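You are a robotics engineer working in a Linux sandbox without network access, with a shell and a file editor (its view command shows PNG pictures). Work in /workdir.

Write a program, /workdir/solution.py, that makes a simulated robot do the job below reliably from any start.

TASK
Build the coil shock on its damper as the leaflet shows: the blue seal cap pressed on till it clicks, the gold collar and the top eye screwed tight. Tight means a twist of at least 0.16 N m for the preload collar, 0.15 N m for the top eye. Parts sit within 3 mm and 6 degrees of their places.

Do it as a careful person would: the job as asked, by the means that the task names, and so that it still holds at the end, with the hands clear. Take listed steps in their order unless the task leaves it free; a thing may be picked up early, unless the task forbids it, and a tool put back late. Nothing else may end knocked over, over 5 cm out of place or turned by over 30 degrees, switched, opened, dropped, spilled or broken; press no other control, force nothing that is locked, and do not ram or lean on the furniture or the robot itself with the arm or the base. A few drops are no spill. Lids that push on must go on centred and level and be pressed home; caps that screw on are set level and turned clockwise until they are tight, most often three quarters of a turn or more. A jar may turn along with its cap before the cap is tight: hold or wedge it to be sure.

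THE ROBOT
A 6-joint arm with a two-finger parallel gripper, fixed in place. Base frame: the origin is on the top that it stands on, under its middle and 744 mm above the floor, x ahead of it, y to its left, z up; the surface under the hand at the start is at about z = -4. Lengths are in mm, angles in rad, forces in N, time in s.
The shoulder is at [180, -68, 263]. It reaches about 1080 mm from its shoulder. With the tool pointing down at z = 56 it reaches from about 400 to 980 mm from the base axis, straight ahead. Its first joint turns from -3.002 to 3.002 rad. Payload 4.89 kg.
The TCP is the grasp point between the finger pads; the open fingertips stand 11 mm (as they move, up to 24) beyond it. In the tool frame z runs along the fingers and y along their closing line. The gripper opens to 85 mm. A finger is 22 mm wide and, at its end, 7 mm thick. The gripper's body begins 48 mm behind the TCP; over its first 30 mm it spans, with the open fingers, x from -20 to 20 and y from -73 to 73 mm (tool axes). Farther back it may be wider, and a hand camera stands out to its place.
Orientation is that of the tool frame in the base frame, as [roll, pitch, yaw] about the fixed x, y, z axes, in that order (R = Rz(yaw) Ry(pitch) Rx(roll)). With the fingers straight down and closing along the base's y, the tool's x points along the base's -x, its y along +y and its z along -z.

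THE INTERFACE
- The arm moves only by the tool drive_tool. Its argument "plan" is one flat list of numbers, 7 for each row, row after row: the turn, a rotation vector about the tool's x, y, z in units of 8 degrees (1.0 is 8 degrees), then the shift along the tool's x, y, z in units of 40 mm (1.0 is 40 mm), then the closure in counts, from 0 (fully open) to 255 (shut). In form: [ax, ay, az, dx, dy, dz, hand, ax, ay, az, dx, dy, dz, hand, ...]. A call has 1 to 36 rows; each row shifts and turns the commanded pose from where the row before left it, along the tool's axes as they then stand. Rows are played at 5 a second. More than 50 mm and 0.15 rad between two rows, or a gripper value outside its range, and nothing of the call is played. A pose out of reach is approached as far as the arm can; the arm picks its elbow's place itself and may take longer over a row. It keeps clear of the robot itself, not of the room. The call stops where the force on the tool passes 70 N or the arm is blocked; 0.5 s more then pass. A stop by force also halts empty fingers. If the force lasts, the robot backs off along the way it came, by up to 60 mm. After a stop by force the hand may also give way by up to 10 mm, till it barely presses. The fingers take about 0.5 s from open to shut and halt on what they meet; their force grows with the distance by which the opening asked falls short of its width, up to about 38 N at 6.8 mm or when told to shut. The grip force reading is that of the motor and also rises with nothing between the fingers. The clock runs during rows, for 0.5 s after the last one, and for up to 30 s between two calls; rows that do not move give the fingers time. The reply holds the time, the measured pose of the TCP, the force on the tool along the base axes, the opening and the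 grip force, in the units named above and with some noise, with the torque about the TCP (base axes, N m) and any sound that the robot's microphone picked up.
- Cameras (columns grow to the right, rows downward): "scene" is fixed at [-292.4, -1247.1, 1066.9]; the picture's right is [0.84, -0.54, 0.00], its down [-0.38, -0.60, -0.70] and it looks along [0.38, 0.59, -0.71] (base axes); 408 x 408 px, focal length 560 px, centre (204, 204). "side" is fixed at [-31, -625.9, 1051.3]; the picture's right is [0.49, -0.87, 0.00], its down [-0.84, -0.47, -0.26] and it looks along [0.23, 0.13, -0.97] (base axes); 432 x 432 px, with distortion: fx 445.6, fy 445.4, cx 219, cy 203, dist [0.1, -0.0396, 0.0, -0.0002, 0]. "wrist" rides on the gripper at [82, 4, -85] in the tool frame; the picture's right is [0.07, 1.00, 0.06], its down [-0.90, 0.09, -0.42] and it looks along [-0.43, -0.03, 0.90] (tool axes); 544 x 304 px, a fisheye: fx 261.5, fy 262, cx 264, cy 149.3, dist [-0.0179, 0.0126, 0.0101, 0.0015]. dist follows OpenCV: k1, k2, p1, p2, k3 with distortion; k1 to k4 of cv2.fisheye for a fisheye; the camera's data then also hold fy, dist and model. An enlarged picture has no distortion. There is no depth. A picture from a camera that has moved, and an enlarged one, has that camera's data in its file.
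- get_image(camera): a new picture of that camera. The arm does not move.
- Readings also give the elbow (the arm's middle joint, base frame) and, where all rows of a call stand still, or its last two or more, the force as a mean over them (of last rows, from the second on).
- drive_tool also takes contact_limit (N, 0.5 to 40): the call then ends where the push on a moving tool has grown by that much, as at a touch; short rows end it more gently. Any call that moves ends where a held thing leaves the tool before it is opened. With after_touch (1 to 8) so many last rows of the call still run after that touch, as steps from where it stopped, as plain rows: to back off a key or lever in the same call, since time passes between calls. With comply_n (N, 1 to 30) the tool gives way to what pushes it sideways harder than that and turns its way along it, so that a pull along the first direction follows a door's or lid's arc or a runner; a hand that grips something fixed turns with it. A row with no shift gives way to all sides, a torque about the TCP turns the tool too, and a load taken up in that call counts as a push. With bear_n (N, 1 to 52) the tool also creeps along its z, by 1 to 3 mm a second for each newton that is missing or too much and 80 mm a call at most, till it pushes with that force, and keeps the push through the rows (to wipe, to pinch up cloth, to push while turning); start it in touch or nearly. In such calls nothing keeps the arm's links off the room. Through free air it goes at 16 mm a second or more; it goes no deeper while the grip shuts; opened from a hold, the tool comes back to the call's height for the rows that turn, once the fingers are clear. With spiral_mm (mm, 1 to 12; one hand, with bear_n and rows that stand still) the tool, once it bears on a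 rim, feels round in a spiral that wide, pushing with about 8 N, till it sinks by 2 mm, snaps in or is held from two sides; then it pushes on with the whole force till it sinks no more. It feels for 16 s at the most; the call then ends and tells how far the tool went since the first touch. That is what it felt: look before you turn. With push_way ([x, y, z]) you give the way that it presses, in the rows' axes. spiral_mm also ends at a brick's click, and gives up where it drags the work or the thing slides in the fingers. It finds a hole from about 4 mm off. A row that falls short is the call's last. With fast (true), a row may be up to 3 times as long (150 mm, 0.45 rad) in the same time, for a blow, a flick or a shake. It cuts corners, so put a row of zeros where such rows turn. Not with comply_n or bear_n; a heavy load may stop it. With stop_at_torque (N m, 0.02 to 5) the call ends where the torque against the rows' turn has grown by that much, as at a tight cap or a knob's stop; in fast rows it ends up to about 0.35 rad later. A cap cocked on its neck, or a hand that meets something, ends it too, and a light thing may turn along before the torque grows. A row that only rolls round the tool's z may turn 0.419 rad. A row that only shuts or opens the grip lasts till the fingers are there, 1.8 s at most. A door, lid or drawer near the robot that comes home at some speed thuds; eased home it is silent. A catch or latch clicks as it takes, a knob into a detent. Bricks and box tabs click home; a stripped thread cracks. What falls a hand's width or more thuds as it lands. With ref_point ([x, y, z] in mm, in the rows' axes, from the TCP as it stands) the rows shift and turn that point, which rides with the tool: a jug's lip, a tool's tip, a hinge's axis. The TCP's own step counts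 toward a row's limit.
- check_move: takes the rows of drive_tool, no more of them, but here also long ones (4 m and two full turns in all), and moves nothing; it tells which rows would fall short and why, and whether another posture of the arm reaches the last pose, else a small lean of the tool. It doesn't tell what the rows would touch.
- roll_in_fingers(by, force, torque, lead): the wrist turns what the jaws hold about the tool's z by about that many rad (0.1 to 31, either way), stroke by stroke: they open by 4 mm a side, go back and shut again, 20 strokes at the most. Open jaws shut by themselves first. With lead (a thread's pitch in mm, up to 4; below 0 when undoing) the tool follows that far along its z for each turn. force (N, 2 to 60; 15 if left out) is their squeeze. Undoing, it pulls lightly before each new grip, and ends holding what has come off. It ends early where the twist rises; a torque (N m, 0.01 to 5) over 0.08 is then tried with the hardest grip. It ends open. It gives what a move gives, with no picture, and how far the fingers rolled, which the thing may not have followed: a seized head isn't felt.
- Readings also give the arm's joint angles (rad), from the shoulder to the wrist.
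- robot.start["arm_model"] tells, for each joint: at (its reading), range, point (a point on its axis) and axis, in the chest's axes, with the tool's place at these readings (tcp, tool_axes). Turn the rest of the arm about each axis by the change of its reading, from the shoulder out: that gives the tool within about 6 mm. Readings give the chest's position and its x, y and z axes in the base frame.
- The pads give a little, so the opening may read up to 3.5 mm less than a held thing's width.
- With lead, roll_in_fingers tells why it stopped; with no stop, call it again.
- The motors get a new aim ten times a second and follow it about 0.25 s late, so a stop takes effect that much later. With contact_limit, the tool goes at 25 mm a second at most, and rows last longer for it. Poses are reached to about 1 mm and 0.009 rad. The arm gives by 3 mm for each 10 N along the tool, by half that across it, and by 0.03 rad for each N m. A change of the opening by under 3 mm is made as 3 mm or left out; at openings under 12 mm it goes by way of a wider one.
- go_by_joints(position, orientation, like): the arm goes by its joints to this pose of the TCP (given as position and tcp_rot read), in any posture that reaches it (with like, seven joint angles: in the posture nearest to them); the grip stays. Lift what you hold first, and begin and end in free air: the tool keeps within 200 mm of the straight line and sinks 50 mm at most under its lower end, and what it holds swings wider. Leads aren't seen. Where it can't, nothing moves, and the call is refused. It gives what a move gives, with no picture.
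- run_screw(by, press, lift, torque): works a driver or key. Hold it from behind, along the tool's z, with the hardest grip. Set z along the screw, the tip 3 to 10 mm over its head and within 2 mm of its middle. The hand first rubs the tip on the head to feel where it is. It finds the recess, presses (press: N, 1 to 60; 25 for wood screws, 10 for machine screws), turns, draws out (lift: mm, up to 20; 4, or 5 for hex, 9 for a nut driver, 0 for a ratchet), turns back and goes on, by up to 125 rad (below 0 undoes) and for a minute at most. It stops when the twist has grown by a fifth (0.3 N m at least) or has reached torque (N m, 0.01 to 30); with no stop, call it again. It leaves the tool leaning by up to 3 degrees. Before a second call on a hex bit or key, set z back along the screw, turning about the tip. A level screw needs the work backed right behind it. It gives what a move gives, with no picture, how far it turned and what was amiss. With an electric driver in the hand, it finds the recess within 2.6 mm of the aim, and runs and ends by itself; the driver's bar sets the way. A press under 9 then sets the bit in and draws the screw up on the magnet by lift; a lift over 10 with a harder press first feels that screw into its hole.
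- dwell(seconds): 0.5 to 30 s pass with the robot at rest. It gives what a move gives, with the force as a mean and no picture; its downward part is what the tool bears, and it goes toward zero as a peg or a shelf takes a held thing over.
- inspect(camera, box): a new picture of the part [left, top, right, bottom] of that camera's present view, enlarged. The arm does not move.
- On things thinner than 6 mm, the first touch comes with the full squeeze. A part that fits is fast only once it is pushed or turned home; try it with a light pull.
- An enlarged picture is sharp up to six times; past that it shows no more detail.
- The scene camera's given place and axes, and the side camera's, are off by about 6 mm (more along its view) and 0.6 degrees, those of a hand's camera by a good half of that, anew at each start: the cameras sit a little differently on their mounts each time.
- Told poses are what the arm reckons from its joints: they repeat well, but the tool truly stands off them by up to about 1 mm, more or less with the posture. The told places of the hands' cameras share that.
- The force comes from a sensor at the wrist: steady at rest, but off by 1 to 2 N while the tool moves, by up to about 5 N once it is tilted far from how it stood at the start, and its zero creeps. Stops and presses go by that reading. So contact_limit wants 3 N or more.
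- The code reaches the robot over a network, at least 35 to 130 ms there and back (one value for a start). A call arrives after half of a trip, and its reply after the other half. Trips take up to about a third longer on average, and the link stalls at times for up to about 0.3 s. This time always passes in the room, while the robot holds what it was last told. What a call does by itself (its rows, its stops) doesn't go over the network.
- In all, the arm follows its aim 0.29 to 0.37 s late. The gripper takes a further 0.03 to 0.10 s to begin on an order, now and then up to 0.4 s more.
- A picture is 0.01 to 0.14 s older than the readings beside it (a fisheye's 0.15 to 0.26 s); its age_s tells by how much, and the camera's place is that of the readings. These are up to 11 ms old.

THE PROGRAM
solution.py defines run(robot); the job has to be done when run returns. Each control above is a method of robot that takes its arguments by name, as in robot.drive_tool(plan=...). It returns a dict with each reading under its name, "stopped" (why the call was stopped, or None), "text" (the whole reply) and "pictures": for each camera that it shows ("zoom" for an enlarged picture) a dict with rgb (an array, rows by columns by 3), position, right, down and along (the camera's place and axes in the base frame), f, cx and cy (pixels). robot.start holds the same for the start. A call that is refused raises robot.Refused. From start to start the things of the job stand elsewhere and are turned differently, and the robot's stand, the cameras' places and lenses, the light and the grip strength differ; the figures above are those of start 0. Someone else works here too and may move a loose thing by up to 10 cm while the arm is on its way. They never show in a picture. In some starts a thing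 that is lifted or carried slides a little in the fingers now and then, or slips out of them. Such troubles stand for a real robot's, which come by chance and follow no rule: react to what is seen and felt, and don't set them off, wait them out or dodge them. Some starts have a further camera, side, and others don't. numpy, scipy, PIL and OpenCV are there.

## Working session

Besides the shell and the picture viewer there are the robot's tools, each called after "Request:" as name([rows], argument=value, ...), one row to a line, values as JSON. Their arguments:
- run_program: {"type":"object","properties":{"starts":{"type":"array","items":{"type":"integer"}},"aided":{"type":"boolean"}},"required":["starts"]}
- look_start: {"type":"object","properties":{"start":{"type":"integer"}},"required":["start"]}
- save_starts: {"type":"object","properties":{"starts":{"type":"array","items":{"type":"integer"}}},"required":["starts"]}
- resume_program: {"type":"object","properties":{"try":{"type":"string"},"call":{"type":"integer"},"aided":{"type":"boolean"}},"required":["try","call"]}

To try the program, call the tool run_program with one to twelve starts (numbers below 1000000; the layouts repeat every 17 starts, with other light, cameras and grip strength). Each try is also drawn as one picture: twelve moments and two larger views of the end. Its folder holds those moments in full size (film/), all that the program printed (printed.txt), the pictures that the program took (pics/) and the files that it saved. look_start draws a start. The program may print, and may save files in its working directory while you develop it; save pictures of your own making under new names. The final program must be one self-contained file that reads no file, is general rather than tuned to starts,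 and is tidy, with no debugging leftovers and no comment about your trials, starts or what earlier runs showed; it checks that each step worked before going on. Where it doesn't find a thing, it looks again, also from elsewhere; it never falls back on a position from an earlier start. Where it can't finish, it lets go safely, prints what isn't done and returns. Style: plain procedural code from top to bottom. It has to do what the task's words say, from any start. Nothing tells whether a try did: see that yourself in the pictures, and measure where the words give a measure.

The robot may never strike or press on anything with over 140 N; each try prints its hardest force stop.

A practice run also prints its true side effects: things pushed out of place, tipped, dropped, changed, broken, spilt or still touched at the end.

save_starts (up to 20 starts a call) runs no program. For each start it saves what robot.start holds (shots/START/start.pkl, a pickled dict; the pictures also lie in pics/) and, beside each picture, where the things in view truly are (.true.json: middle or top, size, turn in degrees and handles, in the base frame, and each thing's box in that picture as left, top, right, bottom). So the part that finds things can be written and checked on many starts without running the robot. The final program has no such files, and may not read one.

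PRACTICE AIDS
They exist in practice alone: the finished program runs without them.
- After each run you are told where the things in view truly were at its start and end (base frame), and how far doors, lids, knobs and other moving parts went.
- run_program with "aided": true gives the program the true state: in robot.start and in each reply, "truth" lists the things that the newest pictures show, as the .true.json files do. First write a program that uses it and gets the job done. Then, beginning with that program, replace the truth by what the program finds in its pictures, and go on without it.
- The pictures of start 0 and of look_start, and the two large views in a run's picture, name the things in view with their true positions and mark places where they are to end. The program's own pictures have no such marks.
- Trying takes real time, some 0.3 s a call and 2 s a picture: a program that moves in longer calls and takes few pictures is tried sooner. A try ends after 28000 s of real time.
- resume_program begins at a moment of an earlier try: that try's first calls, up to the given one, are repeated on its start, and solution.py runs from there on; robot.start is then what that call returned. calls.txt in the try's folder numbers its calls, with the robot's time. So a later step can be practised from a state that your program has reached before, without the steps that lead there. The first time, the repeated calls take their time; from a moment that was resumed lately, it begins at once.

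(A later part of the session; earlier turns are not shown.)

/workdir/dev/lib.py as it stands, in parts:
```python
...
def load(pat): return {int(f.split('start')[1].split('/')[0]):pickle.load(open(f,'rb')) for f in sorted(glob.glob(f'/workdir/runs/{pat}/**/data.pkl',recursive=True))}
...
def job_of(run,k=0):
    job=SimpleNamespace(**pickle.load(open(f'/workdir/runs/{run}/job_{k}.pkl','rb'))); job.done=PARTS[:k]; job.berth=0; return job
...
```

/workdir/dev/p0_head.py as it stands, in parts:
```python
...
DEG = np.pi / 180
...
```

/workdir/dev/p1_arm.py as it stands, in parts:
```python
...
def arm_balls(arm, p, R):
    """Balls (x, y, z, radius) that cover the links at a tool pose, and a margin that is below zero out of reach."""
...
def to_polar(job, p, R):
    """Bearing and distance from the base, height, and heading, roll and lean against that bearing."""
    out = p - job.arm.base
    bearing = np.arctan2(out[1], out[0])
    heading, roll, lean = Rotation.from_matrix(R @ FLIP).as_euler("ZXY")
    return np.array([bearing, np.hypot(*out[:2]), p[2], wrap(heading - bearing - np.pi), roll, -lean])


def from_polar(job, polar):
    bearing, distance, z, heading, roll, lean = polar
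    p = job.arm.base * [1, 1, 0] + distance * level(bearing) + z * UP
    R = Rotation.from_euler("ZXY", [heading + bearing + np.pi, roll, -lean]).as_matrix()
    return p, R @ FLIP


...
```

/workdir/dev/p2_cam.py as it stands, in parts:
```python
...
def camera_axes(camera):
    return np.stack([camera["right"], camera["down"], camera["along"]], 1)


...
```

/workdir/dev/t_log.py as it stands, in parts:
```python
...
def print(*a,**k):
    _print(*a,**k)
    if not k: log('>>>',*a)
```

```bash
cd /workdir && cat dev/p2_cam.py dev/p3_fit.py dev/p5_measure.py
```

```text
# ---------------------------------------------------------------- cameras

def project(pic, points):
    """Pixel places of points."""
    v = points - pic["position"]
    x, y, z = v @ pic["right"], v @ pic["down"], v @ pic["along"]
    if pic.get("model") == "fisheye":
        r = np.hypot(x, y) + 1e-9
        t = np.arctan2(r, z)
        gain = t * np.polyval([*pic["dist"][::-1], 1], t * t) / r
    else:
        z = np.maximum(z, 1e-3)
        k1, k2 = pic.get("dist", [0, 0])[:2]
        gain = np.polyval([k2, k1, 1], np.minimum((x * x + y * y) / z ** 2, 1.2)) / z
    return np.stack([pic["cx"] + pic["f"] * x * gain, pic["cy"] + pic.get("fy", pic["f"]) * y * gain], -1)


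def camera_axes(camera):
    return np.stack([camera["right"], camera["down"], camera["along"]], 1)


def carried(camera, p, R):
    """The camera's data after a turn R and a shift p."""
    return {**camera, "position": p + R @ camera["position"], **{k: R @ camera[k] for k in ("right", "down", "along")}}


def picture(job, point=None, half=None):
    """A picture from the hand's camera, enlarged to `half` mm round the point if that is given."""
    camera = carried(job.mount, job.p, job.R)
    if point is None:
        pic = job.robot.get_image(camera="wrist")["pictures"]["wrist"]
    else:
        size = np.array(camera["rgb"].shape[1::-1])
        reach = camera["f"] * np.arctan(half / np.linalg.norm(point - camera["position"]))
        reach = int(np.clip(reach, size[0] / 12, size[1] / 2))
        u, v = np.clip(project(camera, point), reach, size - reach).astype(int).tolist()
        pic = job.robot.inspect(camera="wrist", box=[u - reach, v - reach, u + reach, v + reach])["pictures"]["zoom"]
    job.R = camera_axes(pic) @ camera_axes(job.told_mount).T
    job.R = Rotation.from_matrix(job.R).as_matrix()
    job.p = pic["position"] - job.R @ job.told_mount["position"]
    camera = carried(job.mount, job.p, job.R)
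    return {**pic, **{k: camera[k] for k in ("position", "right", "down", "along")}, "hand": (job.p, job.R, job.gap)}


def look(job, point, half, distance, slant, avoid=(), skip=()):
    """Goes where the camera sees a point at a slant from above, from a side not in `avoid`, and takes a picture."""
    now = to_polar(job, job.p, job.R)[3]
    choices = []
    for farther, flatter, heading, sign in product((0, 60, 140), (0, 0.25, 0.5), np.arange(-150, 151, 30) * DEG, (-1, 1)):
        angle = sign * (slant + flatter)
        R = hand_axes(inward(job, point) + heading, max(angle + 14 * DEG, 0))
        ray = np.sin(angle) * level(inward(job, point) + heading) - np.cos(angle) * UP
        same = sum(max(0, unit(ray[:2]) @ unit(point[:2] - pic["position"][:2])) for pic in avoid)
        sight = np.linspace([*(point - 25 * ray), 20], [*(point - distance * ray), 5], 12)
        blocked = half < 100 and clearance(job, sight, [*skip, "unseen"]) < 0
        cost = abs(heading - now) + 0.5 * abs(heading) + farther / 30 + 10 * flatter + 6 * same + 10 * blocked - sign
        if angle > -35 * DEG:
            choices.append((cost, point - (distance + farther) * ray - R @ job.mount["position"], R))
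    for _, p, R in sorted(choices, key=lambda choice: choice[0]):
        if room(job, p, R, job.gap) > 25 and go_to(job, p, R):
            return picture(job, point, half)
    return None


def grid(centre, half, step):
    """Places on a level square round a centre."""
    ticks = np.arange(-half, half, step)
    return centre + np.stack([*np.meshgrid(ticks, ticks), np.zeros((len(ticks),) * 2)], -1)


def sample(pic, image, places):
    """The values that an image, laid out like the picture, has at places; zero outside it."""
    pixels = np.float32(project(pic, places)).reshape(-1, places.shape[-2], 2)
    return cv2.remap(image, pixels, None, cv2.INTER_LINEAR).reshape(places.shape[:-1] + image.shape[2:])


def coloured(rgb, colour):
    """Which pixels have a colour."""
    hsv = cv2.cvtColor(cv2.GaussianBlur(np.float32(rgb) / 256, None, 0.8), cv2.COLOR_RGB2HSV)
    hsv[..., 0] = (hsv[..., 0] + 60) % 360 - 60
    low, high = np.transpose(colour)
    return ((hsv >= low) & (hsv <= high)).all(2)


def standing_out(job, pic):
    """Which pixels of an enlarged picture are unlike nearly all those on a circle of 55 mm round them."""
    if "odd" not in pic:
        red, green, blue = cv2.split(np.log(cv2.GaussianBlur(np.float32(pic["rgb"]), None, 0.8) + 12))
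        tone = np.dstack([red - green, blue - green, 0.35 * green])
        radius = 55 * pic["f"] * pic["along"][2] / (job.table - pic["position"][2])
        around = [cv2.warpAffine(tone, np.c_[np.eye(2), radius * level(k * np.pi / 8)[:2]], tone.shape[1::-1],
                                 borderMode=cv2.BORDER_REPLICATE) for k in range(16)]
        pic["odd"] = sum(np.linalg.norm(tone - other, axis=2) < 0.15 for other in around) < 3
    return pic["odd"]

# ---------------------------------------------------------------- fitting shapes to edges

def nearest_edges(pic):
    """For each of eight directions and each pixel, the nearest edge pixel that faces that way."""
    if "edges" not in pic:
        image = cv2.GaussianBlur((pic["rgb"].astype(np.float32) / 255 + 0.03) ** 0.6, None, 1.4)
        dx, dy = (cv2.Sobel(image, cv2.CV_32F, *order) * 4000 for order in ((1, 0), (0, 1)))
        strongest = np.hypot(dx, dy).argmax(2)[..., None]
        dx, dy = (np.take_along_axis(d, strongest, 2)[..., 0] for d in (dx, dy))
        grain = max(np.percentile(np.hypot(dx, dy), 40), 40)
        edges = cv2.Canny(dx.astype(np.int16), dy.astype(np.int16), 2.4 * grain, 4 * grain, L2gradient=True) > 0
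        facing = np.arctan2(dy, dx)
        maps = []
        for k in range(8):
            mask = edges & (np.abs(np.cos(facing - k * np.pi / 8)) > np.cos(24 * DEG))
            mask[0, 0] = True
            labels = cv2.distanceTransformWithLabels(np.uint8(~mask), cv2.DIST_L2, 5, labelType=cv2.DIST_LABEL_PIXEL)[1]
            maps.append(np.argwhere(mask).astype(np.int16)[:, ::-1][labels - 1])
        pic["edges"] = np.array(maps)
    return pic["edges"]


def edge_offsets(pic, pixels, normals):
    """Steps from pixels to the nearest edges that face along their normals."""
    maps = nearest_edges(pic)
    k = np.round(np.arctan2(normals[:, 1], normals[:, 0]) * 8 / np.pi).astype(int) % 8
    at = np.clip(np.round(pixels), 0, np.array(maps.shape[2:0:-1]) - 1).astype(int)
    return maps[k, at[..., 1], at[..., 0]] - pixels


def trace(pic, points, tangents):
    """Pixels of points on an outline, its normals there, and which of them lie in the picture."""
    pixels = project(pic, points)
    ahead = project(pic, points + 0.1 * tangents) - pixels + 1e-9
    shown = ((pixels > 2) & (pixels < np.array(pic["rgb"].shape[1::-1]) - 3)).all(1)
    return pixels, unit(ahead[:, ::-1] * [1, -1]), shown


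def inside(shape, points):
    """Which points lie in the material of a shape."""
    hit = np.zeros(points.shape[:-1], bool)
    for tubes, origin, axes in shape.pieces:
        x, y, z = np.moveaxis((points - origin) @ axes, -1, 0)
        r = np.hypot(x, y)
        for bore, low, high, z0, z1 in tubes:
            hit |= (r > bore + 0.05) & (r < low + (high - low) * (z - z0) / (z1 - z0) - 0.05) & (z > z0) & (z < z1)
    if shape.coil:
        radius, wire, turns, heights = shape.coil
        x, y, z = np.moveaxis(points, -1, 0)
        phase = np.arctan2(y, x) / (2 * np.pi)
        nearest = phase + np.round(np.interp(z, heights, turns) - phase)
        off = z - np.interp(nearest, turns, heights, np.inf, np.inf)
        hit |= np.hypot(np.hypot(x, y) - radius, off) < wire - 0.2
    return hit


def hidden(shape, points, eye):
    """Which points a shape hides from a place, all in the shape's frame."""
    rays = points[:, None] + unit(eye - points)[:, None] * np.r_[0.3, 0.8, 1.5:24:1, 25:90:2][:, None]
    return inside(shape, rays).any(1)


def outline(shape, eye):
    """Points and tangents on the edges of a shape that can be seen from a place, all in the shape's frame."""
    curves = [np.linspace([*a, *unit(b - a)], [*b, *unit(b - a)], 20) for a, b in np.array(shape.lines)]
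    for tubes, origin, axes in shape.pieces:
        x, y, _ = (eye - origin) @ axes
        bores = [(tube[0], z) for tube in tubes for z in tube[3:] if tube[0] > 0]
        rims = {rim for _, low, high, z0, z1 in tubes for rim in ((low, z0), (high, z1))}
        own = []
        for radius, z in sorted(rims | {rim for rim in bores if bores.count(rim) == 1}):
            a = np.linspace(0, 2 * np.pi, int(24 + 2 * radius), endpoint=False)
            own.append(np.stack([radius * np.cos(a), radius * np.sin(a), z + 0 * a, -np.sin(a), np.cos(a), 0 * a], 1))
        for _, low, high, z0, z1 in tubes:
            for side in (-1, 1) if np.hypot(x, y) > 1.5 * low else ():
                out = level(np.arctan2(y, x) + side * np.arccos(low / np.hypot(x, y)))
                a, b = low * out + z0 * UP, high * out + z1 * UP
                count = int((z1 - z0) / 2 * np.hypot(x, y) / np.linalg.norm(eye - origin))
                own.append(np.linspace([*a, *unit(b - a)], [*b, *unit(b - a)], count + 2)[1:-1])
        own = np.vstack(own)
        curves.append(np.hstack([origin + own[:, :3] @ axes.T, own[:, 3:] @ axes.T]))
    if shape.coil:
        radius, wire, turns, heights = shape.coil
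        a = 2 * np.pi * np.linspace(turns[0], turns[-1], 240)
        core = np.stack([radius * np.cos(a), radius * np.sin(a), np.interp(a / (2 * np.pi), turns, heights)], 1)
        along = unit(np.gradient(core, axis=0))
        curves += [np.hstack([core + side * wire * unit(np.cross(along, eye - core)), along]) for side in (-1, 1)]
    points, tangents = np.hsplit(np.vstack(curves), 2)
    seen = ~hidden(shape, points, eye)
    return points[seen], tangents[seen]


def behind_fingers(pic, points):
    """Which points the fingers hide in a picture from the hand."""
    if "hand" not in pic:
        return np.zeros(len(points), bool)
    p, R, gap = pic["hand"]
    rays = np.linspace(points, pic["position"], 80)
    x, y, z = np.moveaxis((rays - p) @ R, -1, 0)
    back, out = tip_reach(gap) - z, np.abs(y) - gap / 2
    return ((np.abs(x) < 12) & (back > -1) & (out > -0.7) & (out < 9 + back / 3)).any(0)


def seen_outline(pic, shape, centre, axes, scale):
    """The outline of a placed shape, less what the fingers and the picture's upright `covers` hide."""
    points, tangents = outline(shape, (pic["position"] - centre) @ axes / scale)
    points, tangents = centre + scale * points @ axes.T, tangents @ axes.T
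    free = ~behind_fingers(pic, points)
    for cover, origin in pic.get("covers", ()):
        free &= ~hidden(cover, (points - origin) / scale, (pic["position"] - origin) / scale)
    return points[free], tangents[free]


def edge_step(views, pivot, freedom, blur):
    """One least-squares step that moves outlines onto edges about `blur` pixels away at most.

    views holds (picture, points, tangents). freedom is the expected size of the step's shift (3),
    turn (3) and growth (1) about the pivot. Gives the step and the share of points that have an edge.
    """
    rows, wanted, matches = [np.eye(7)], [np.zeros(7)], [[0.0]]
    for pic, points, tangents in views:
        pixels, normals, shown = trace(pic, points, tangents)
        offsets = edge_offsets(pic, pixels, normals)
        match = np.exp(-(offsets ** 2).sum(1) / (2 * blur ** 2)) * shown
        ways = [*np.eye(3), *(np.cross(axis, points - pivot) for axis in np.eye(3)), points - pivot]
        slopes = np.stack([((project(pic, points + 1e-3 * way) - pixels) * normals).sum(1) for way in ways], 1) * 1e3
        weight = np.sqrt(match) / blur
        rows.append(slopes * freedom * weight[:, None])
        wanted.append((offsets * normals).sum(1) * weight)
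        matches.append(match[shown])
    step = np.linalg.lstsq(np.vstack(rows), np.concatenate(wanted), rcond=None)[0] * freedom
    return step, np.concatenate(matches).mean()


def fit(pics, shape, centre, axes, scale, freedom, blur=10):
    """Moves a shape from a first guess till its outline lies on the pictures' edges."""
    for blur in np.r_[np.geomspace(blur, 1.8, 9), 1.8, 1.8]:
        views = [(pic, *seen_outline(pic, shape, centre, axes, scale)) for pic in pics]
        step, score = edge_step(views, centre, np.array(freedom), blur)
        centre, axes, scale = centre + step[:3], turn(step[3:6]) @ axes, scale * (1 + step[6])
    evidence = (score - 0.4) * sum(len(points) for _, points, _ in views)
    return SimpleNamespace(centre=centre, axes=axes, scale=scale, score=score, evidence=evidence)


def scan(pic, shape, centre, axes, scale, reach, ways):
    """The best of a grid of places up to `reach` mm from a guess along two ways, and its score."""
    points, tangents = seen_outline(pic, shape, centre, axes, scale)
    if len(points) < 10:
        return 0.0, centre
    points, tangents = (v[::len(v) // 90 + 1] for v in (points, tangents))
    normals = trace(pic, points, tangents)[1]
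    gain = pic["f"] / np.median((points - pic["position"]) @ pic["along"])
    ticks = np.linspace(-reach, reach, 25 if reach > 1 else 1 if reach == 0 else 5)
    shifts = np.stack(np.meshgrid(ticks, ticks), -1).reshape(-1, 2) @ ways
    offsets = edge_offsets(pic, project(pic, points + shifts[:, None]), normals)
    scores = np.exp(-(offsets ** 2).sum(2) / (2 * max(gain * reach / 14, 2.5) ** 2)).mean(1)
    return scores.max(), centre + shifts[scores.argmax()]


def locate(pics, shape, guesses, scale, reach, freedom, keep=4):
    """The best fit from the most promising of several guesses (centre, axes), searched in the first picture."""
    ways = camera_axes(pics[0]).T[:2] if freedom[2] else np.eye(3)[:2]
    starts = sorted(((*scan(pics[0], shape, centre, axes, scale, reach, ways), axes) for centre, axes in guesses),
                    key=lambda start: -start[0])
    return max((fit(pics, shape, centre, axes, scale, freedom) for _, centre, axes in starts[:keep]),
               key=lambda found: found.score)

# ---------------------------------------------------------------- measuring from close by

def pad_shape(gap):
    """The straight edges of the finger pads that face the hand's camera, in the tool frame."""
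    shape, tip = lathe(), tip_reach(gap)
    for s in (-1, 1):
        face, seam, back = s * (gap / 2 + np.array([0.14, 1.68, 6.77]))
        shape.lines += [[[x, y, tip - 35], [x, y, tip - 6]] for x, y in ((11, seam), (11, back), (-11, face))]
        shape.lines += [[[11, seam + s / 2, tip - 37.5], [11, back - s / 2, tip - 37.5]], [[-6, face, tip], [6, face, tip]]]
    return shape


def calibrate_camera(job):
    """Corrects the hand camera's told place by where it sees the open fingers; true if they were found."""
    shape, pics = pad_shape(job.gap), []
    for y, half in ((0, 75), (-44, 30), (44, 30)):
        pic = picture(job, job.p + job.R @ [5, y, tip_reach(job.gap) - 18], half)
        del pic["hand"]
        pics.append(carried(pic, -job.R.T @ job.p, job.R.T))
    guesses = [(depth * unit(job.mount["position"]), np.eye(3)) for depth in range(-16, 17, 2)]
    rough = locate(pics[:1], shape, guesses, 1, 12, [3, 3, 3, 0.003, 0.003, 0.003, 0])
    found = fit(pics[1:], shape, rough.centre, rough.axes, 1, [2, 2, 2, 0.002, 0.002, 0.002, 0])
    if found.score > 0.6:
        job.mount = carried(job.mount, -found.axes.T @ found.centre, found.axes.T)
    return found.score > 0.6


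def postures(part, usual):
    """Axes in which a loose part may rest: the usual ones, or those after a tumble."""
    def spins(count, span=2 * np.pi):
        return [turn(UP * span * k / count) for k in range(count)]
    over = turn([0, np.pi / 2, 0])
    if part is EYE:
        rests = [turn([0, 98 * DEG, 0]), turn([0, 111 * DEG, 0]), turn([0, 85 * DEG, 0]) @ turn(UP * np.pi / 2)]
        if not usual:
            rests = [np.eye(3), turn([0, 78 * DEG, 0]), *(over @ turn(UP * a * DEG) for a in (-60, -25, 25, 60))]
        return [spin @ rest for spin in spins(24) for rest in rests]
    if part is SPRING:
        return spins(12) if usual else [spin @ over @ roll for spin in spins(18, np.pi) for roll in spins(4)]
    leaning = [np.eye(3)] + [spin @ turn([0, a * DEG, 0]) for a in (13, 26) for spin in spins(8)]
    if usual:
        return leaning[:1] if part is SLEEVE else leaning
    return [spin @ over for spin in spins(24)] + [axes @ over @ over for axes in leaning if not part.reversible]


def depth_below(job, part, axes):
    """How far a part reaches below its origin."""
    rise = axes[2, 2]
    return job.scale * (part.radius * np.sqrt(max(0, 1 - rise ** 2)) - min(end * rise for end in part.ends))


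def mark(job, part, centre, axes):
    """Notes where a loose part is, so that the hand keeps clear of it."""
    job.places[part.name] = centre
    points = centre + job.scale * np.outer(np.linspace(*part.ends, 4), axes[:, 2])
    radius = job.scale * part.radius
    job.posts[part.name] = [[x, y, radius, z + radius * np.hypot(*axes[:2, 2])] for x, y, z in points]


def colour_match(job, part, pic, found, mask):
    """The share of a fitted part's image that lies on a mask, less that share of a strip round it."""
    size = job.scale * part.size
    behind = found.centre + size * unit(found.centre - pic["position"])
    places = behind + grid(np.zeros(3), 1.25 * size + 5, 1) @ camera_axes(pic).T
    points, eye = ((v - found.centre) @ found.axes / job.scale for v in (places.reshape(-1, 3), pic["position"]))
    body = hidden(part.shape, points, eye).reshape(places.shape[:2])
    apart = cv2.distanceTransform(np.uint8(~body), cv2.DIST_L2, 3)
    hits = sample(pic, np.float32(mask), places)
    return hits[body].mean() - hits[(apart > 1.5) & (apart < 5)].mean() if body.any() else 0.0


def recognise(job, part, pic, near):
    """The best fit of a loose part close to the line of sight through `near`; its merit counts shape and colour."""
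    mask = coloured(pic["rgb"], part.colour) & standing_out(job, pic)
    if sample(pic, np.float32(mask), grid(near, part.size + 8, 1)).mean() < 0.008:
        return SimpleNamespace(merit=0.0)
    ray, best, freedom = near - pic["position"], None, [3, 3, 3, 0.1, 0.1, 0.1, 0]
    for usual in (True, False):
        guesses = []
        for axes in postures(part, usual):
            for floor in (0, BOARD, 2 * BOARD) if axes[2, 2] > 0.99 else (BOARD / 2,):
                height = job.table + floor + depth_below(job, part, axes)
                guesses.append((near + ray * (height - near[2]) / ray[2], axes))
        found = locate([pic], part.shape, guesses, job.scale, 13 + part.ends[1] / 4, freedom, keep=5)
        if best is None or found.score > best.score + 0.05:
            best = found
        if best.score > 0.65:
            break
    if not part.reversible and part is not EYE and best.score > 0.5:
        guesses = [(best.centre + along * best.axes[:, 2], best.axes @ FLIP) for along in (-5, 0, 5)]
        best = max(best, locate([pic], part.shape, guesses, job.scale, 2, freedom), key=lambda found: found.evidence)
    if part.reversible and best.axes[2, 2] < 0:
        best.axes = best.axes @ FLIP
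    if best.axes[2, 2] > np.cos(6 * DEG):
        best.axes = turn(np.cross(best.axes[:, 2], UP)) @ best.axes
    match = colour_match(job, part, pic, best, mask)
    best.merit = best.score + 0.15 * match if match > 0.03 else 0.0
    return best


def on_damper(job, height):
    return job.damper + job.scale * height * UP


def stack_covers(job):
    return [(part.shape, on_damper(job, part.rest)) for part in job.done]


def mark_damper(job, foot):
    job.damper = foot
    radii_tops = [(76, 17), (5, ROD_TOP), (22, 52), (15, HEAD_TOP)]
    radii_tops += [(part.radius, part.rest + part.ends[1]) for part in job.done]
    posts = [[*foot[:2], job.scale * radius, foot[2] + job.scale * top] for radius, top in radii_tops]
    job.posts.update(stand=posts[:1], rod=posts[1:2], stack=posts[2:])


def sight_rod(job):
    """Corrects the damper's place by a picture of its rod; false if the rod is not there."""
    pic = picture(job, on_damper(job, ROD_TOP - 4), 22)
    pic["covers"] = stack_covers(job)
    found = locate([pic], ROD_TIP, [(job.damper, np.eye(3))], job.scale, 6, [2, 2, 0, 0, 0, 0, 0])
    if found.score > 0.4:
        mark_damper(job, found.centre)
    return found.score > 0.4


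def follow_damper(job):
    """Looks whether the rod is still in its place, and else finds it again close by; true if it has moved."""
    def look_at_rod(half):
        return look(job, on_damper(job, ROD_TOP - half / 2), half, 190 + half, 48 * DEG, skip=ON_DAMPER)

    before = job.damper
    if not (look_at_rod(20) and sight_rod(job)):
        near = find_stand(job, before)[0]
        mark_damper(job, before if near is None else near)
        pic, shock = look_at_rod(90), lathe()
        shock.pieces = DAMPER.pieces + [(tubes, origin + part.rest * UP, axes)
                                        for part in job.done for tubes, origin, axes in part.shape.pieces]
        guesses = [(place, np.eye(3)) for place in grid(job.damper + [15, 15, 0], 60, 30).reshape(-1, 3)]
        if pic:
            mark_damper(job, locate([pic], shock, guesses, job.scale, 16, [3, 3, 0, 0, 0, 0, 0]).centre)
        if not (pic and look_at_rod(20) and sight_rod(job)):
            mark_damper(job, before)
    return np.linalg.norm(job.damper - before) > 1


def sight_held(job, part, held):
    """The held part's centre and axes in the tool frame, corrected by a picture."""
    pic = picture(job, job.p + job.R @ held.centre, job.scale * part.size + 8)
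    pic = {**carried(pic, -job.R.T @ job.p, job.R.T), "hand": (np.zeros(3), np.eye(3), job.gap)}
    found = locate([pic], part.shape, [(held.centre, held.axes)], job.scale, 3, [1, 1, 1, 0, 0, 0, 0])
    for swings, reach in (((-5, 0, 5), 3), ((0, -9, 9, -18, 18, -30, 30), 12)):
        spins = (0, -0.35, 0.35) if part is SPRING else (0,)
        guesses = [(held.centre, turn([0, a * DEG, 0]) @ held.axes @ turn(UP * b)) for a in swings for b in spins]
        shifted = locate([pic], part.shape, guesses, job.scale, reach, [1, 1, 1, 0.02, 0.05, 0.02, 0])
        if shifted.score > found.score + 0.04:
            found = shifted
        if found.score > 0.55:
            break
    if found.score < 0.3:
        return held
    if found.axes[:, 2] @ held.axes[:, 2] < np.cos((25 if found.score > 0.55 else 10) * DEG):
        raise Stuck(f"the {part.name} has turned in the fingers")
    # One view tells little about depth and about a flat part's tilt: small changes in them are not believed.
    camera = job.mount["position"]
    depth, expected = (np.linalg.norm(pose.centre - camera) for pose in (found, held))
    if abs(depth - expected) < 5:
        found.centre = camera + (found.centre - camera) * expected / depth
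    back = np.cross(found.axes[:, 2], held.axes[:, 2])
    if np.linalg.norm(back) < np.clip(1 / np.ptp(part.ends), DEG, 7 * DEG):
        found.axes = turn(back) @ found.axes
    return found


def fit_on_damper(job, part, pic, heights):
    """The fit of a part round the damper's axis, level or askew, near one of the heights; None if it is not there."""
    def best_of(heights, postures, reach, freedom):
        guesses = [(on_damper(job, height), axes) for height in heights for axes in postures]
        found = locate([pic], part.shape, guesses, job.scale, reach, freedom, keep=4 + len(guesses) // 40)
        found.height = (found.centre - job.damper)[2] / job.scale
        if found.height < part.rest - 3 or colour_match(job, part, pic, found, coloured(pic["rgb"], part.colour)) < 0.05:
            found.score = found.evidence = 0.0
        return found

    pic["covers"] = [(DAMPER, job.damper)] + stack_covers(job)
    spins = np.arange(12 if part in (SPRING, EYE) else 1) * np.pi / (12 if part is EYE else 6)
    found = square = best_of(heights, [turn(spin * UP) for spin in spins], 0, [0.1, 0.1, 2, 0.002, 0.002, 0.1, 0])
    doubt = found.score < 0.5 or found.height > part.rest + part.proud + 2
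    slants = (3, 9) if part.ends[1] > 10 else (6, 14, 24, 34) if doubt else (6, 14)
    postures = [turn(a * DEG * level(k * np.pi / 4)) @ found.axes for a in slants for k in range(8)]
    levels = [max(found.height, part.rest + 3 * doubt)] + [ledge - part.ends[0] for ledge in part.ledges] * bool(doubt)
    for height in levels:
        askew = best_of(height + np.array([-4, 0, 4] if doubt else [0]), postures,
                        3 * doubt, [0.2 + doubt, 0.2 + doubt, 2, 0.1, 0.1, 0.1, 0])
        if askew.score > max(square.score + 0.08, 0.58) and askew.evidence > max(found.evidence, 15):
            found = askew
    return found if found.score > 0.45 else None


def sight_collar(job, height):
    """The height of the collar between the open fingers; corrects the damper's place too, as the stand may creep."""
    pic = picture(job, on_damper(job, 100), 40)
    pic["covers"] = [(COLLAR.shape, on_damper(job, height))]
    damper = locate([pic], DAMPER, [(job.damper, np.eye(3))], job.scale, 5, [2, 2, 0, 0, 0, 0, 0])
    if damper.score > 0.45:
        mark_damper(job, damper.centre)
    seen = fit_on_damper(job, COLLAR, pic, height + np.arange(-2, 2.1))
    return seen.height if seen else height


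def sight_on_damper(job, part, again=True):
    """Looks from the side for a part on its seat or caught above it; None if it is not on the damper."""
    open_wide(job)
    pics = []
    for above in (12, 12, ROD_TOP - part.ends[0] - part.rest):
        centre, half = on_damper(job, part.rest + above / 2 - 3), job.scale * (part.size + above / 2) + 10
        pic = look(job, centre, half, 184 + above / 2, 48 * DEG, pics, ON_DAMPER)
        found = pic and fit_on_damper(job, part, pic, part.rest + np.arange(-1, above))
        if not pic or found and (found.score > 0.55 or found.height < part.rest + 12):
            return found
        pics.append(pic)
    return sight_on_damper(job, part, False) if again and follow_damper(job) else None
```

```bash
cd /workdir && grep -n "" runs/047_start223/calls.txt | awk 'NR>1' | grep -n "inspect\|get_image" | awk -F: '{print $3}' | cut -c1-90 | awk '{printf "%s | ", $0} NR%2==0{print ""}' | sed -n 65,95p; head -5 runs/047_start223/calls.txt | cut -c1-200; ls runs/047_start223/pics | wc -l; ls runs/047_start223/pics | tail -3; ls runs/047_start223/pics | head -5
```

```text
1 0.2 s check_move
2 8.8 s drive_tool
3 8.9 s get_image
4 9.0 s check_move
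5 12.0 s drive_tool
228
948_zoom.png
949_zoom.json
949_zoom.png
000_scene.json
000_scene.png
000_side.json
000_side.png
000_wrist.json
```

```bash
cd /workdir && awk '$0 ~ /./' runs/047_start218/calls.txt | sed -n 520,580p | cut -c1-170; ls runs/047_start218/pics | tail -5
```

```text
520 727.1 s drive_tool
521 728.4 s drive_tool
522 728.9 s check_move
523 735.8 s drive_tool
524 735.9 s inspect
525 738.8 s drive_tool
526 738.9 s check_move
527 744.8 s drive_tool
528 744.9 s inspect
529 746.2 s drive_tool
530 747.3 s drive_tool
531 749.6 s drive_tool
532 750.9 s drive_tool
533 752.0 s drive_tool
534 753.4 s drive_tool
535 753.8 s check_move
536 759.7 s drive_tool
537 759.8 s inspect
538 763.0 s drive_tool
539 763.3 s check_move
540 769.4 s drive_tool
541 769.5 s inspect
542 770.7 s drive_tool
543 771.9 s drive_tool
544 773.0 s drive_tool
545 774.0 s drive_tool
546 775.2 s drive_tool
547 777.5 s drive_tool
548 778.8 s drive_tool
549 779.9 s drive_tool
550 781.2 s drive_tool
551 781.7 s check_move
552 787.8 s drive_tool
553 787.8 s inspect
554 790.7 s drive_tool
555 792.1 s drive_tool
556 793.6 s drive_tool
557 793.7 s check_move
558 799.8 s drive_tool
559 799.9 s inspect
560 801.1 s drive_tool
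561 802.2 s drive_tool
562 803.3 s drive_tool
563 805.7 s drive_tool
564 807.0 s drive_tool
565 808.1 s drive_tool
566 809.4 s drive_tool
567 809.8 s check_move
568 815.9 s drive_tool
569 816.0 s inspect
570 818.1 s check_move
571 824.8 s drive_tool
572 824.9 s inspect
573 826.4 s drive_tool
574 827.5 s drive_tool
575 828.6 s drive_tool
576 829.7 s drive_tool
577 830.8 s drive_tool
578 831.9 s drive_tool
579 833.0 s drive_tool
580 835.7 s drive_tool
728_zoom.png
742_zoom.json
742_zoom.png
746_zoom.json
746_zoom.png
```

```bash
cd /workdir && grep "inspect\|get_image" runs/047_start223/calls.txt | awk '$2>1250 && $2<1500{printf "%s@%s ",$1,$2}'; echo; cat dev/mont.py; cat dev/lib.py | head -40
```

```text
891@1251.2 892@1251.6 954@1332.9 955@1333.2 1025@1455.9 
import sys, cv2, numpy as np, os
# usage: mont.py cols size files...
cols=int(sys.argv[1]); size=int(sys.argv[2]); fs=sys.argv[3:]
ims=[]
for f in fs:
    i=cv2.imread(f); s=size/i.shape[1]; i=cv2.resize(i,None,fx=s,fy=s,interpolation=cv2.INTER_AREA if s<1 else cv2.INTER_CUBIC)
    cv2.putText(i,os.path.basename(f)[:-4],(3,14),0,0.5,(0,255,255),1); ims.append(i)
rows=[]
for k in range(0,len(ims),cols):
    r=ims[k:k+cols]; h=max(i.shape[0] for i in r); o=np.zeros((h,size*cols,3),np.uint8)
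    for j,i in enumerate(r): o[:i.shape[0],j*size:j*size+i.shape[1]]=i[:,:size]
    rows.append(o)
cv2.imwrite('/tmp/a.png',np.vstack(rows))
import glob, pickle
for _f in sorted(glob.glob('/workdir/dev/p[0-9]*_*.py')): exec(compile(open(_f).read(),_f,'exec'))
np.set_printoptions(precision=2,suppress=True,linewidth=170)
def draw(pic,pts,img=None,col=(0,255,0),edges=False):
    img=pic['rgb'][...,::-1].copy() if img is None else img
    if edges:
        m=nearest_edges(pic).reshape(-1,2); img[m[:,1],m[:,0]]=(255,0,255)
    for u,v in project(pic,pts): cv2.circle(img,(int(round(u*16)),int(round(v*16))),22,col,-1,cv2.LINE_AA,4)
    return img
def sheet(ims,cols,size,labels=None,path='/tmp/a.png'):
    ims=[cv2.resize(i,(size,int(size*i.shape[0]/i.shape[1])),interpolation=cv2.INTER_AREA) for i in ims]
    for i,l in zip(ims,labels or []):
        cv2.putText(i,l,(3,14),0,0.45,(0,0,0),3); cv2.putText(i,l,(3,14),0,0.45,(0,255,255),1)
    while len(ims)%cols: ims.append(np.zeros_like(ims[0]))
    cv2.imwrite(path,np.vstack([np.hstack(ims[k:k+cols]) for k in range(0,len(ims),cols)]))
def lathe(*tubes): return SimpleNamespace(pieces=[(tubes,np.zeros(3),np.eye(3))],coil=None,lines=[])

def load(pat): return {int(f.split('start')[1].split('/')[0]):pickle.load(open(f,'rb')) for f in sorted(glob.glob(f'/workdir/runs/{pat}/**/data.pkl',recursive=True))}
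def icp(fn,x,sig,blurs):
    """fn(x, frozen) -> list of (pic, points, tangents)"""
    x=np.array(x,float); x0=x.copy(); sig=np.array(sig,float)
    for blur in blurs:
        V=fn(x); dV=[fn(x+1e-3*sig*e) for e in np.eye(len(x))]
        A=[np.eye(len(x))]; b=[(x0-x)/sig]; M=[]
        for i,(pic,P,Tn) in enumerate(V):
            px,n,sh=trace(pic,P,Tn); o=edge_offsets(pic,px,n); m=np.exp(-(o**2).sum(1)/2/blur**2)*sh; w=np.sqrt(m)/blur
            J=np.stack([((project(pic,d[i][1])-px)*n).sum(1)*1e3 for d in dV],1)
            A.append(J*w[:,None]); b.append((o*n).sum(1)*w); M.append(m[sh])
        x+=sig*np.linalg.lstsq(np.vstack(A),np.concatenate(b),rcond=None)[0]
    return x,np.concatenate(M).mean()

import json, re, os
def job_of(run,k=0):
    job=SimpleNamespace(**pickle.load(open(f'/workdir/runs/{run}/job_{k}.pkl','rb'))); job.done=PARTS[:k]; job.berth=0; return job
def pic_of(run,n,job,gap=85):
    k=sum(('inspect' in l or 'get_image' in l) and int(l.split()[0])<=n for l in open(f'/workdir/runs/{run}/calls.txt'))
    f=sorted((f for f in glob.glob(f'/workdir/runs/{run}/pics/*.json') if '/000_' not in f and 'true' not in f),key=lambda f:int(f.split('/')[-1].split('_')[0]))[k-1]
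    pic={k:(np.array(v) if isinstance(v,list) else v) for k,v in json.load(open(f)).items()}
    pic['rgb']=cv2.imread(f[:-4]+'png')[...,::-1].copy()
    R=Rotation.from_matrix(camera_axes(pic)@camera_axes(job.told_mount).T).as_matrix(); p=pic['position']-R@job.told_mount['position']
```

```bash
cd /workdir && tail -5 dev/lib.py; grep "inspect\|get_image" runs/047_start223/calls.txt | awk '$2>1250{printf "%d:%s@%s ",NR,$1,$2}'; echo; ls runs/047_start223/pics | grep png | sort -n | tail -32 | tr '\n' ' '; sed -n 1018,1040p runs/047_start223/calls.txt | tr '\n' '|'
```

```text
    pic['rgb']=cv2.imread(f[:-4]+'png')[...,::-1].copy()
    R=Rotation.from_matrix(camera_axes(pic)@camera_axes(job.told_mount).T).as_matrix(); p=pic['position']-R@job.told_mount['position']
    cam=carried(job.mount,p,R)
    return {**pic,**{k:cam[k] for k in ('position','right','down','along')},'hand':(p,R,gap)}
def vec(s): return np.array([float(v) for v in re.findall(r'-?\d+\.?\d*',s)])
91:891@1251.2 92:892@1251.6 93:954@1332.9 94:955@1333.2 95:1025@1455.9 96:1029@1509.7 97:1032@1515.8 98:1036@1580.1 99:1039@1585.9 100:1043@1650.3 101:1046@1656.2 102:1050@1720.6 103:1054@1774.0 104:1058@1827.3 105:1061@1833.2 106:1065@1897.5 107:1068@1903.7 108:1072@1968.1 109:1076@2020.2 110:1080@2071.1 111:1083@2076.9 
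843_zoom.png 861_zoom.png 862_zoom.png 887_zoom.png 890_zoom.png 893_zoom.png 909_zoom.png 910_zoom.png 925_zoom.png 928_zoom.png 931_zoom.png 948_zoom.png 949_zoom.png 1012_zoom.png 1013_zoom.png 1084_zoom.png 1089_zoom.png 1092_zoom.png 1097_zoom.png 1100_zoom.png 1104_zoom.png 1107_zoom.png 1112_zoom.png 1116_zoom.png 1121_zoom.png 1124_zoom.png 1128_zoom.png 1132_zoom.png 1136_zoom.png 1141_zoom.png 1145_zoom.png 1148_zoom.png 1018 1415.4 s drive_tool|1019 1416.7 s drive_tool|1020 1418.2 s drive_tool|1021 1419.8 s drive_tool|1022 1422.8 s drive_tool|1023 1453.0 s check_move|1024 1455.8 s drive_tool|1025 1455.9 s inspect|1026 1487.2 s drive_tool|1027 1508.2 s check_move|1028 1509.6 s drive_tool|1029 1509.7 s inspect|1030 1512.9 s check_move|1031 1515.7 s drive_tool|1032 1515.8 s inspect|1033 1547.1 s drive_tool|1034 1577.3 s check_move|1035 1580.0 s drive_tool|1036 1580.1 s inspect|1037 1583.0 s check_move|1038 1585.8 s drive_tool|1039 1585.9 s inspect|1040 1617.3 s drive_tool|
```

```bash
cd /workdir && P=runs/047_start223/pics; python3 dev/mont.py 4 300 $P/1012_zoom.png $P/1013_zoom.png $P/1084_zoom.png $P/1089_zoom.png $P/1092_zoom.png $P/1097_zoom.png $P/1100_zoom.png $P/1148_zoom.png; for n in 1012 1013 1084 1089 1092 1097 1100 1148; do python3 -c "
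import json;d=json.load(open('$P/${n}_zoom.json'));print($n,d['position'],d['along'],d['down'])"; done; sed -n 955,1022p runs/047_start223/calls.txt | sed 's/ s drive_tool/d/;s/ s check_move/c/;s/ s dwell/w/'| tr '\n' '|'; ls runs/047_start223/film
```

```text
1012 [525.3, -420.7, 338.9] [-0.5922, 0.1897, -0.7832] [0.7702, -0.1524, -0.6193]
1013 [525.4, -420.6, 338.9] [-0.5921, 0.1891, -0.7834] [0.7705, -0.152, -0.6191]
1084 [263.8, -187.9, 469.6] [-0.1536, 0.3055, -0.9397] [-0.5228, 0.782, 0.3396]
1089 [263.5, -187.7, 468.7] [-0.1587, 0.3014, -0.9402] [-0.5206, 0.7835, 0.3391]
1092 [345.5, 61.9, 252.5] [-0.3748, 0.0389, -0.9263] [-0.9271, -0.0174, 0.3744]
1097 [263.6, -188.1, 469.1] [-0.1569, 0.3035, -0.9399] [-0.5239, 0.7812, 0.3397]
1100 [345.0, 57.1, 251.9] [-0.3678, 0.0393, -0.9291] [-0.9298, 0.0014, 0.3681]
1148 [345.7, 62.3, 251.2] [-0.3749, 0.0357, -0.9264] [-0.9271, -0.0187, 0.3744]
955 1333.2 s inspect|956 1335.1d|957 1336.2d|958 1337.4d|959 1338.3d|960 1339.5d|961 1341.2d|962 1342.5d|963 1343.6d|964 1344.8d|965 1345.9d|966 1347.0d|967 1348.2d|968 1349.3d|969 1350.5d|970 1352.1d|971 1353.3d|972 1354.5d|973 1355.6d|974 1356.8d|975 1357.9d|976 1359.0d|977 1360.2d|978 1361.4d|979 1363.2d|980 1364.5d|981 1365.6d|982 1366.8d|983 1367.9d|984 1369.1d|985 1370.2d|986 1371.4d|987 1373.2d|988 1374.4d|989 1375.6d|990 1376.7d|991 1377.9d|992 1379.5d|993 1380.8d|994 1381.9d|995 1383.0d|996 1384.2d|997 1385.3d|998 1386.5d|999 1387.6d|1000 1388.8d|1001 1390.8d|1002 1392.2d|1003 1392.3c|1004 1394.3d|1005 1395.5w|1006 1397.4d|1007 1398.5w|1008 1400.5d|1009 1401.6w|1010 1403.6d|1011 1404.7w|1012 1406.7d|1013 1407.8w|1014 1409.8d|1015 1411.0w|1016 1413.0d|1017 1414.1w|1018 1415.4d|1019 1416.7d|1020 1418.2d|1021 1419.8d|1022 1422.8d|00_0s.png
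01_53s.png
02_129s.png
03_184s.png
04_299s.png
05_462s.png
06_704s.png
07_911s.png
08_1126s.png
09_1318s.png
10_1688s.png
11_2110s.png
```

View /tmp/a.png

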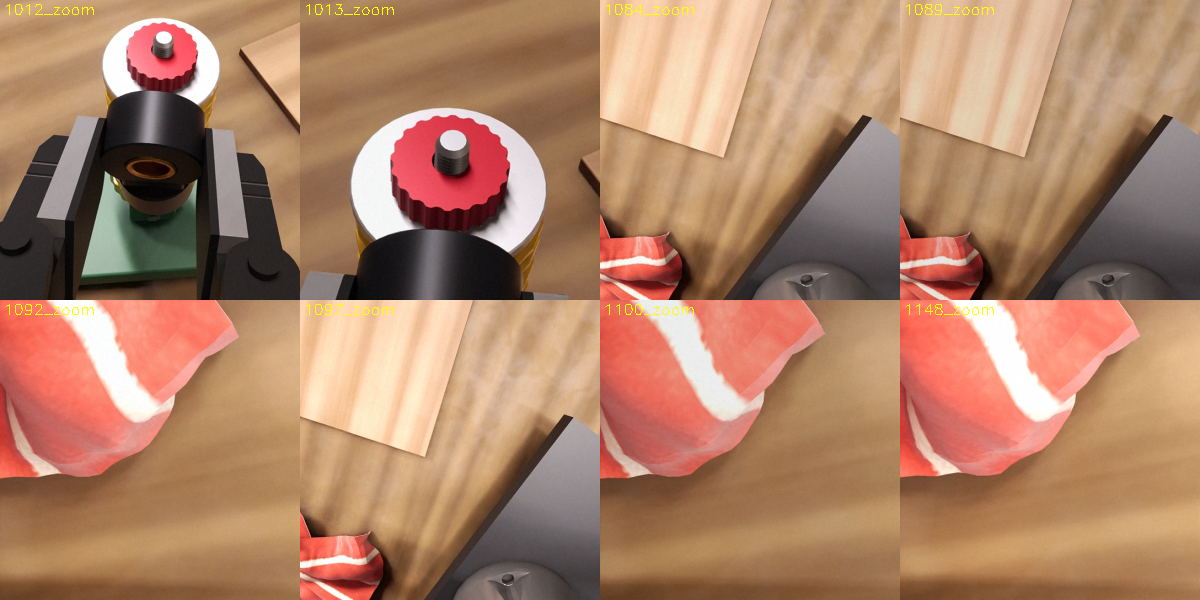

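```bash
cd /workdir && cat > /tmp/r.py <<'E'
exec(open('/workdir/dev/lib.py').read())
import glob
run=sorted(glob.glob('/workdir/runs/045*/job_0.pkl'))[0].split('/')[-2]
job=job_of(run); print(vars(job.arm))
for n in (1013,1084,1092):
    pic={k:(np.array(v) if isinstance(v,list) else v) for k,v in json.load(open(f'/workdir/runs/047_start223/pics/{n}_zoom.json')).items()}
    R=Rotation.from_matrix(camera_axes(pic)@camera_axes(job.told_mount).T).as_matrix(); p=pic['position']-R@job.told_mount['position']
    a=to_polar(job,p,R); print(n,p,a[3:]/DEG,[ (h,round(arm_balls(job.arm,*from_polar(job,np.r_[a[:3],h*DEG,a[4:]]))[1])) for h in range(120,200,10)])
E
python3 /tmp/r.py; ls runs/047_start218/pics | grep png | sort -n | tail -30 | tr '\n' ' '; P=runs/047_start218/pics; python3 dev/mont.py 6 210 $(ls $P | grep png | sort -n | tail -26 | sed "s#^#$P/#")
```

```text
531_zoom.png 534_zoom.png 537_zoom.png 540_zoom.png 541_zoom.png 545_zoom.png 549_zoom.png 552_zoom.png 555_zoom.png 558_zoom.png 572_zoom.png 576_zoom.png 585_zoom.png 590_zoom.png 602_zoom.png 608_zoom.png 619_zoom.png 622_zoom.png 637_zoom.png 641_zoom.png 654_zoom.png 659_zoom.png 674_zoom.png 679_zoom.png 704_zoom.png 708_zoom.png 722_zoom.png 728_zoom.png 742_zoom.png 746_zoom.png Traceback (most recent call last):
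  File "/tmp/r.py", line 3, in <module>
    run=sorted(glob.glob('/workdir/runs/045*/job_0.pkl'))[0].split('/')[-2]
        ~~~~~~~~~~~~~~~~~~~~~~~~~~~~~~~~~~~~~~~~~~~~~~~~~^^^
IndexError: list index out of range
```

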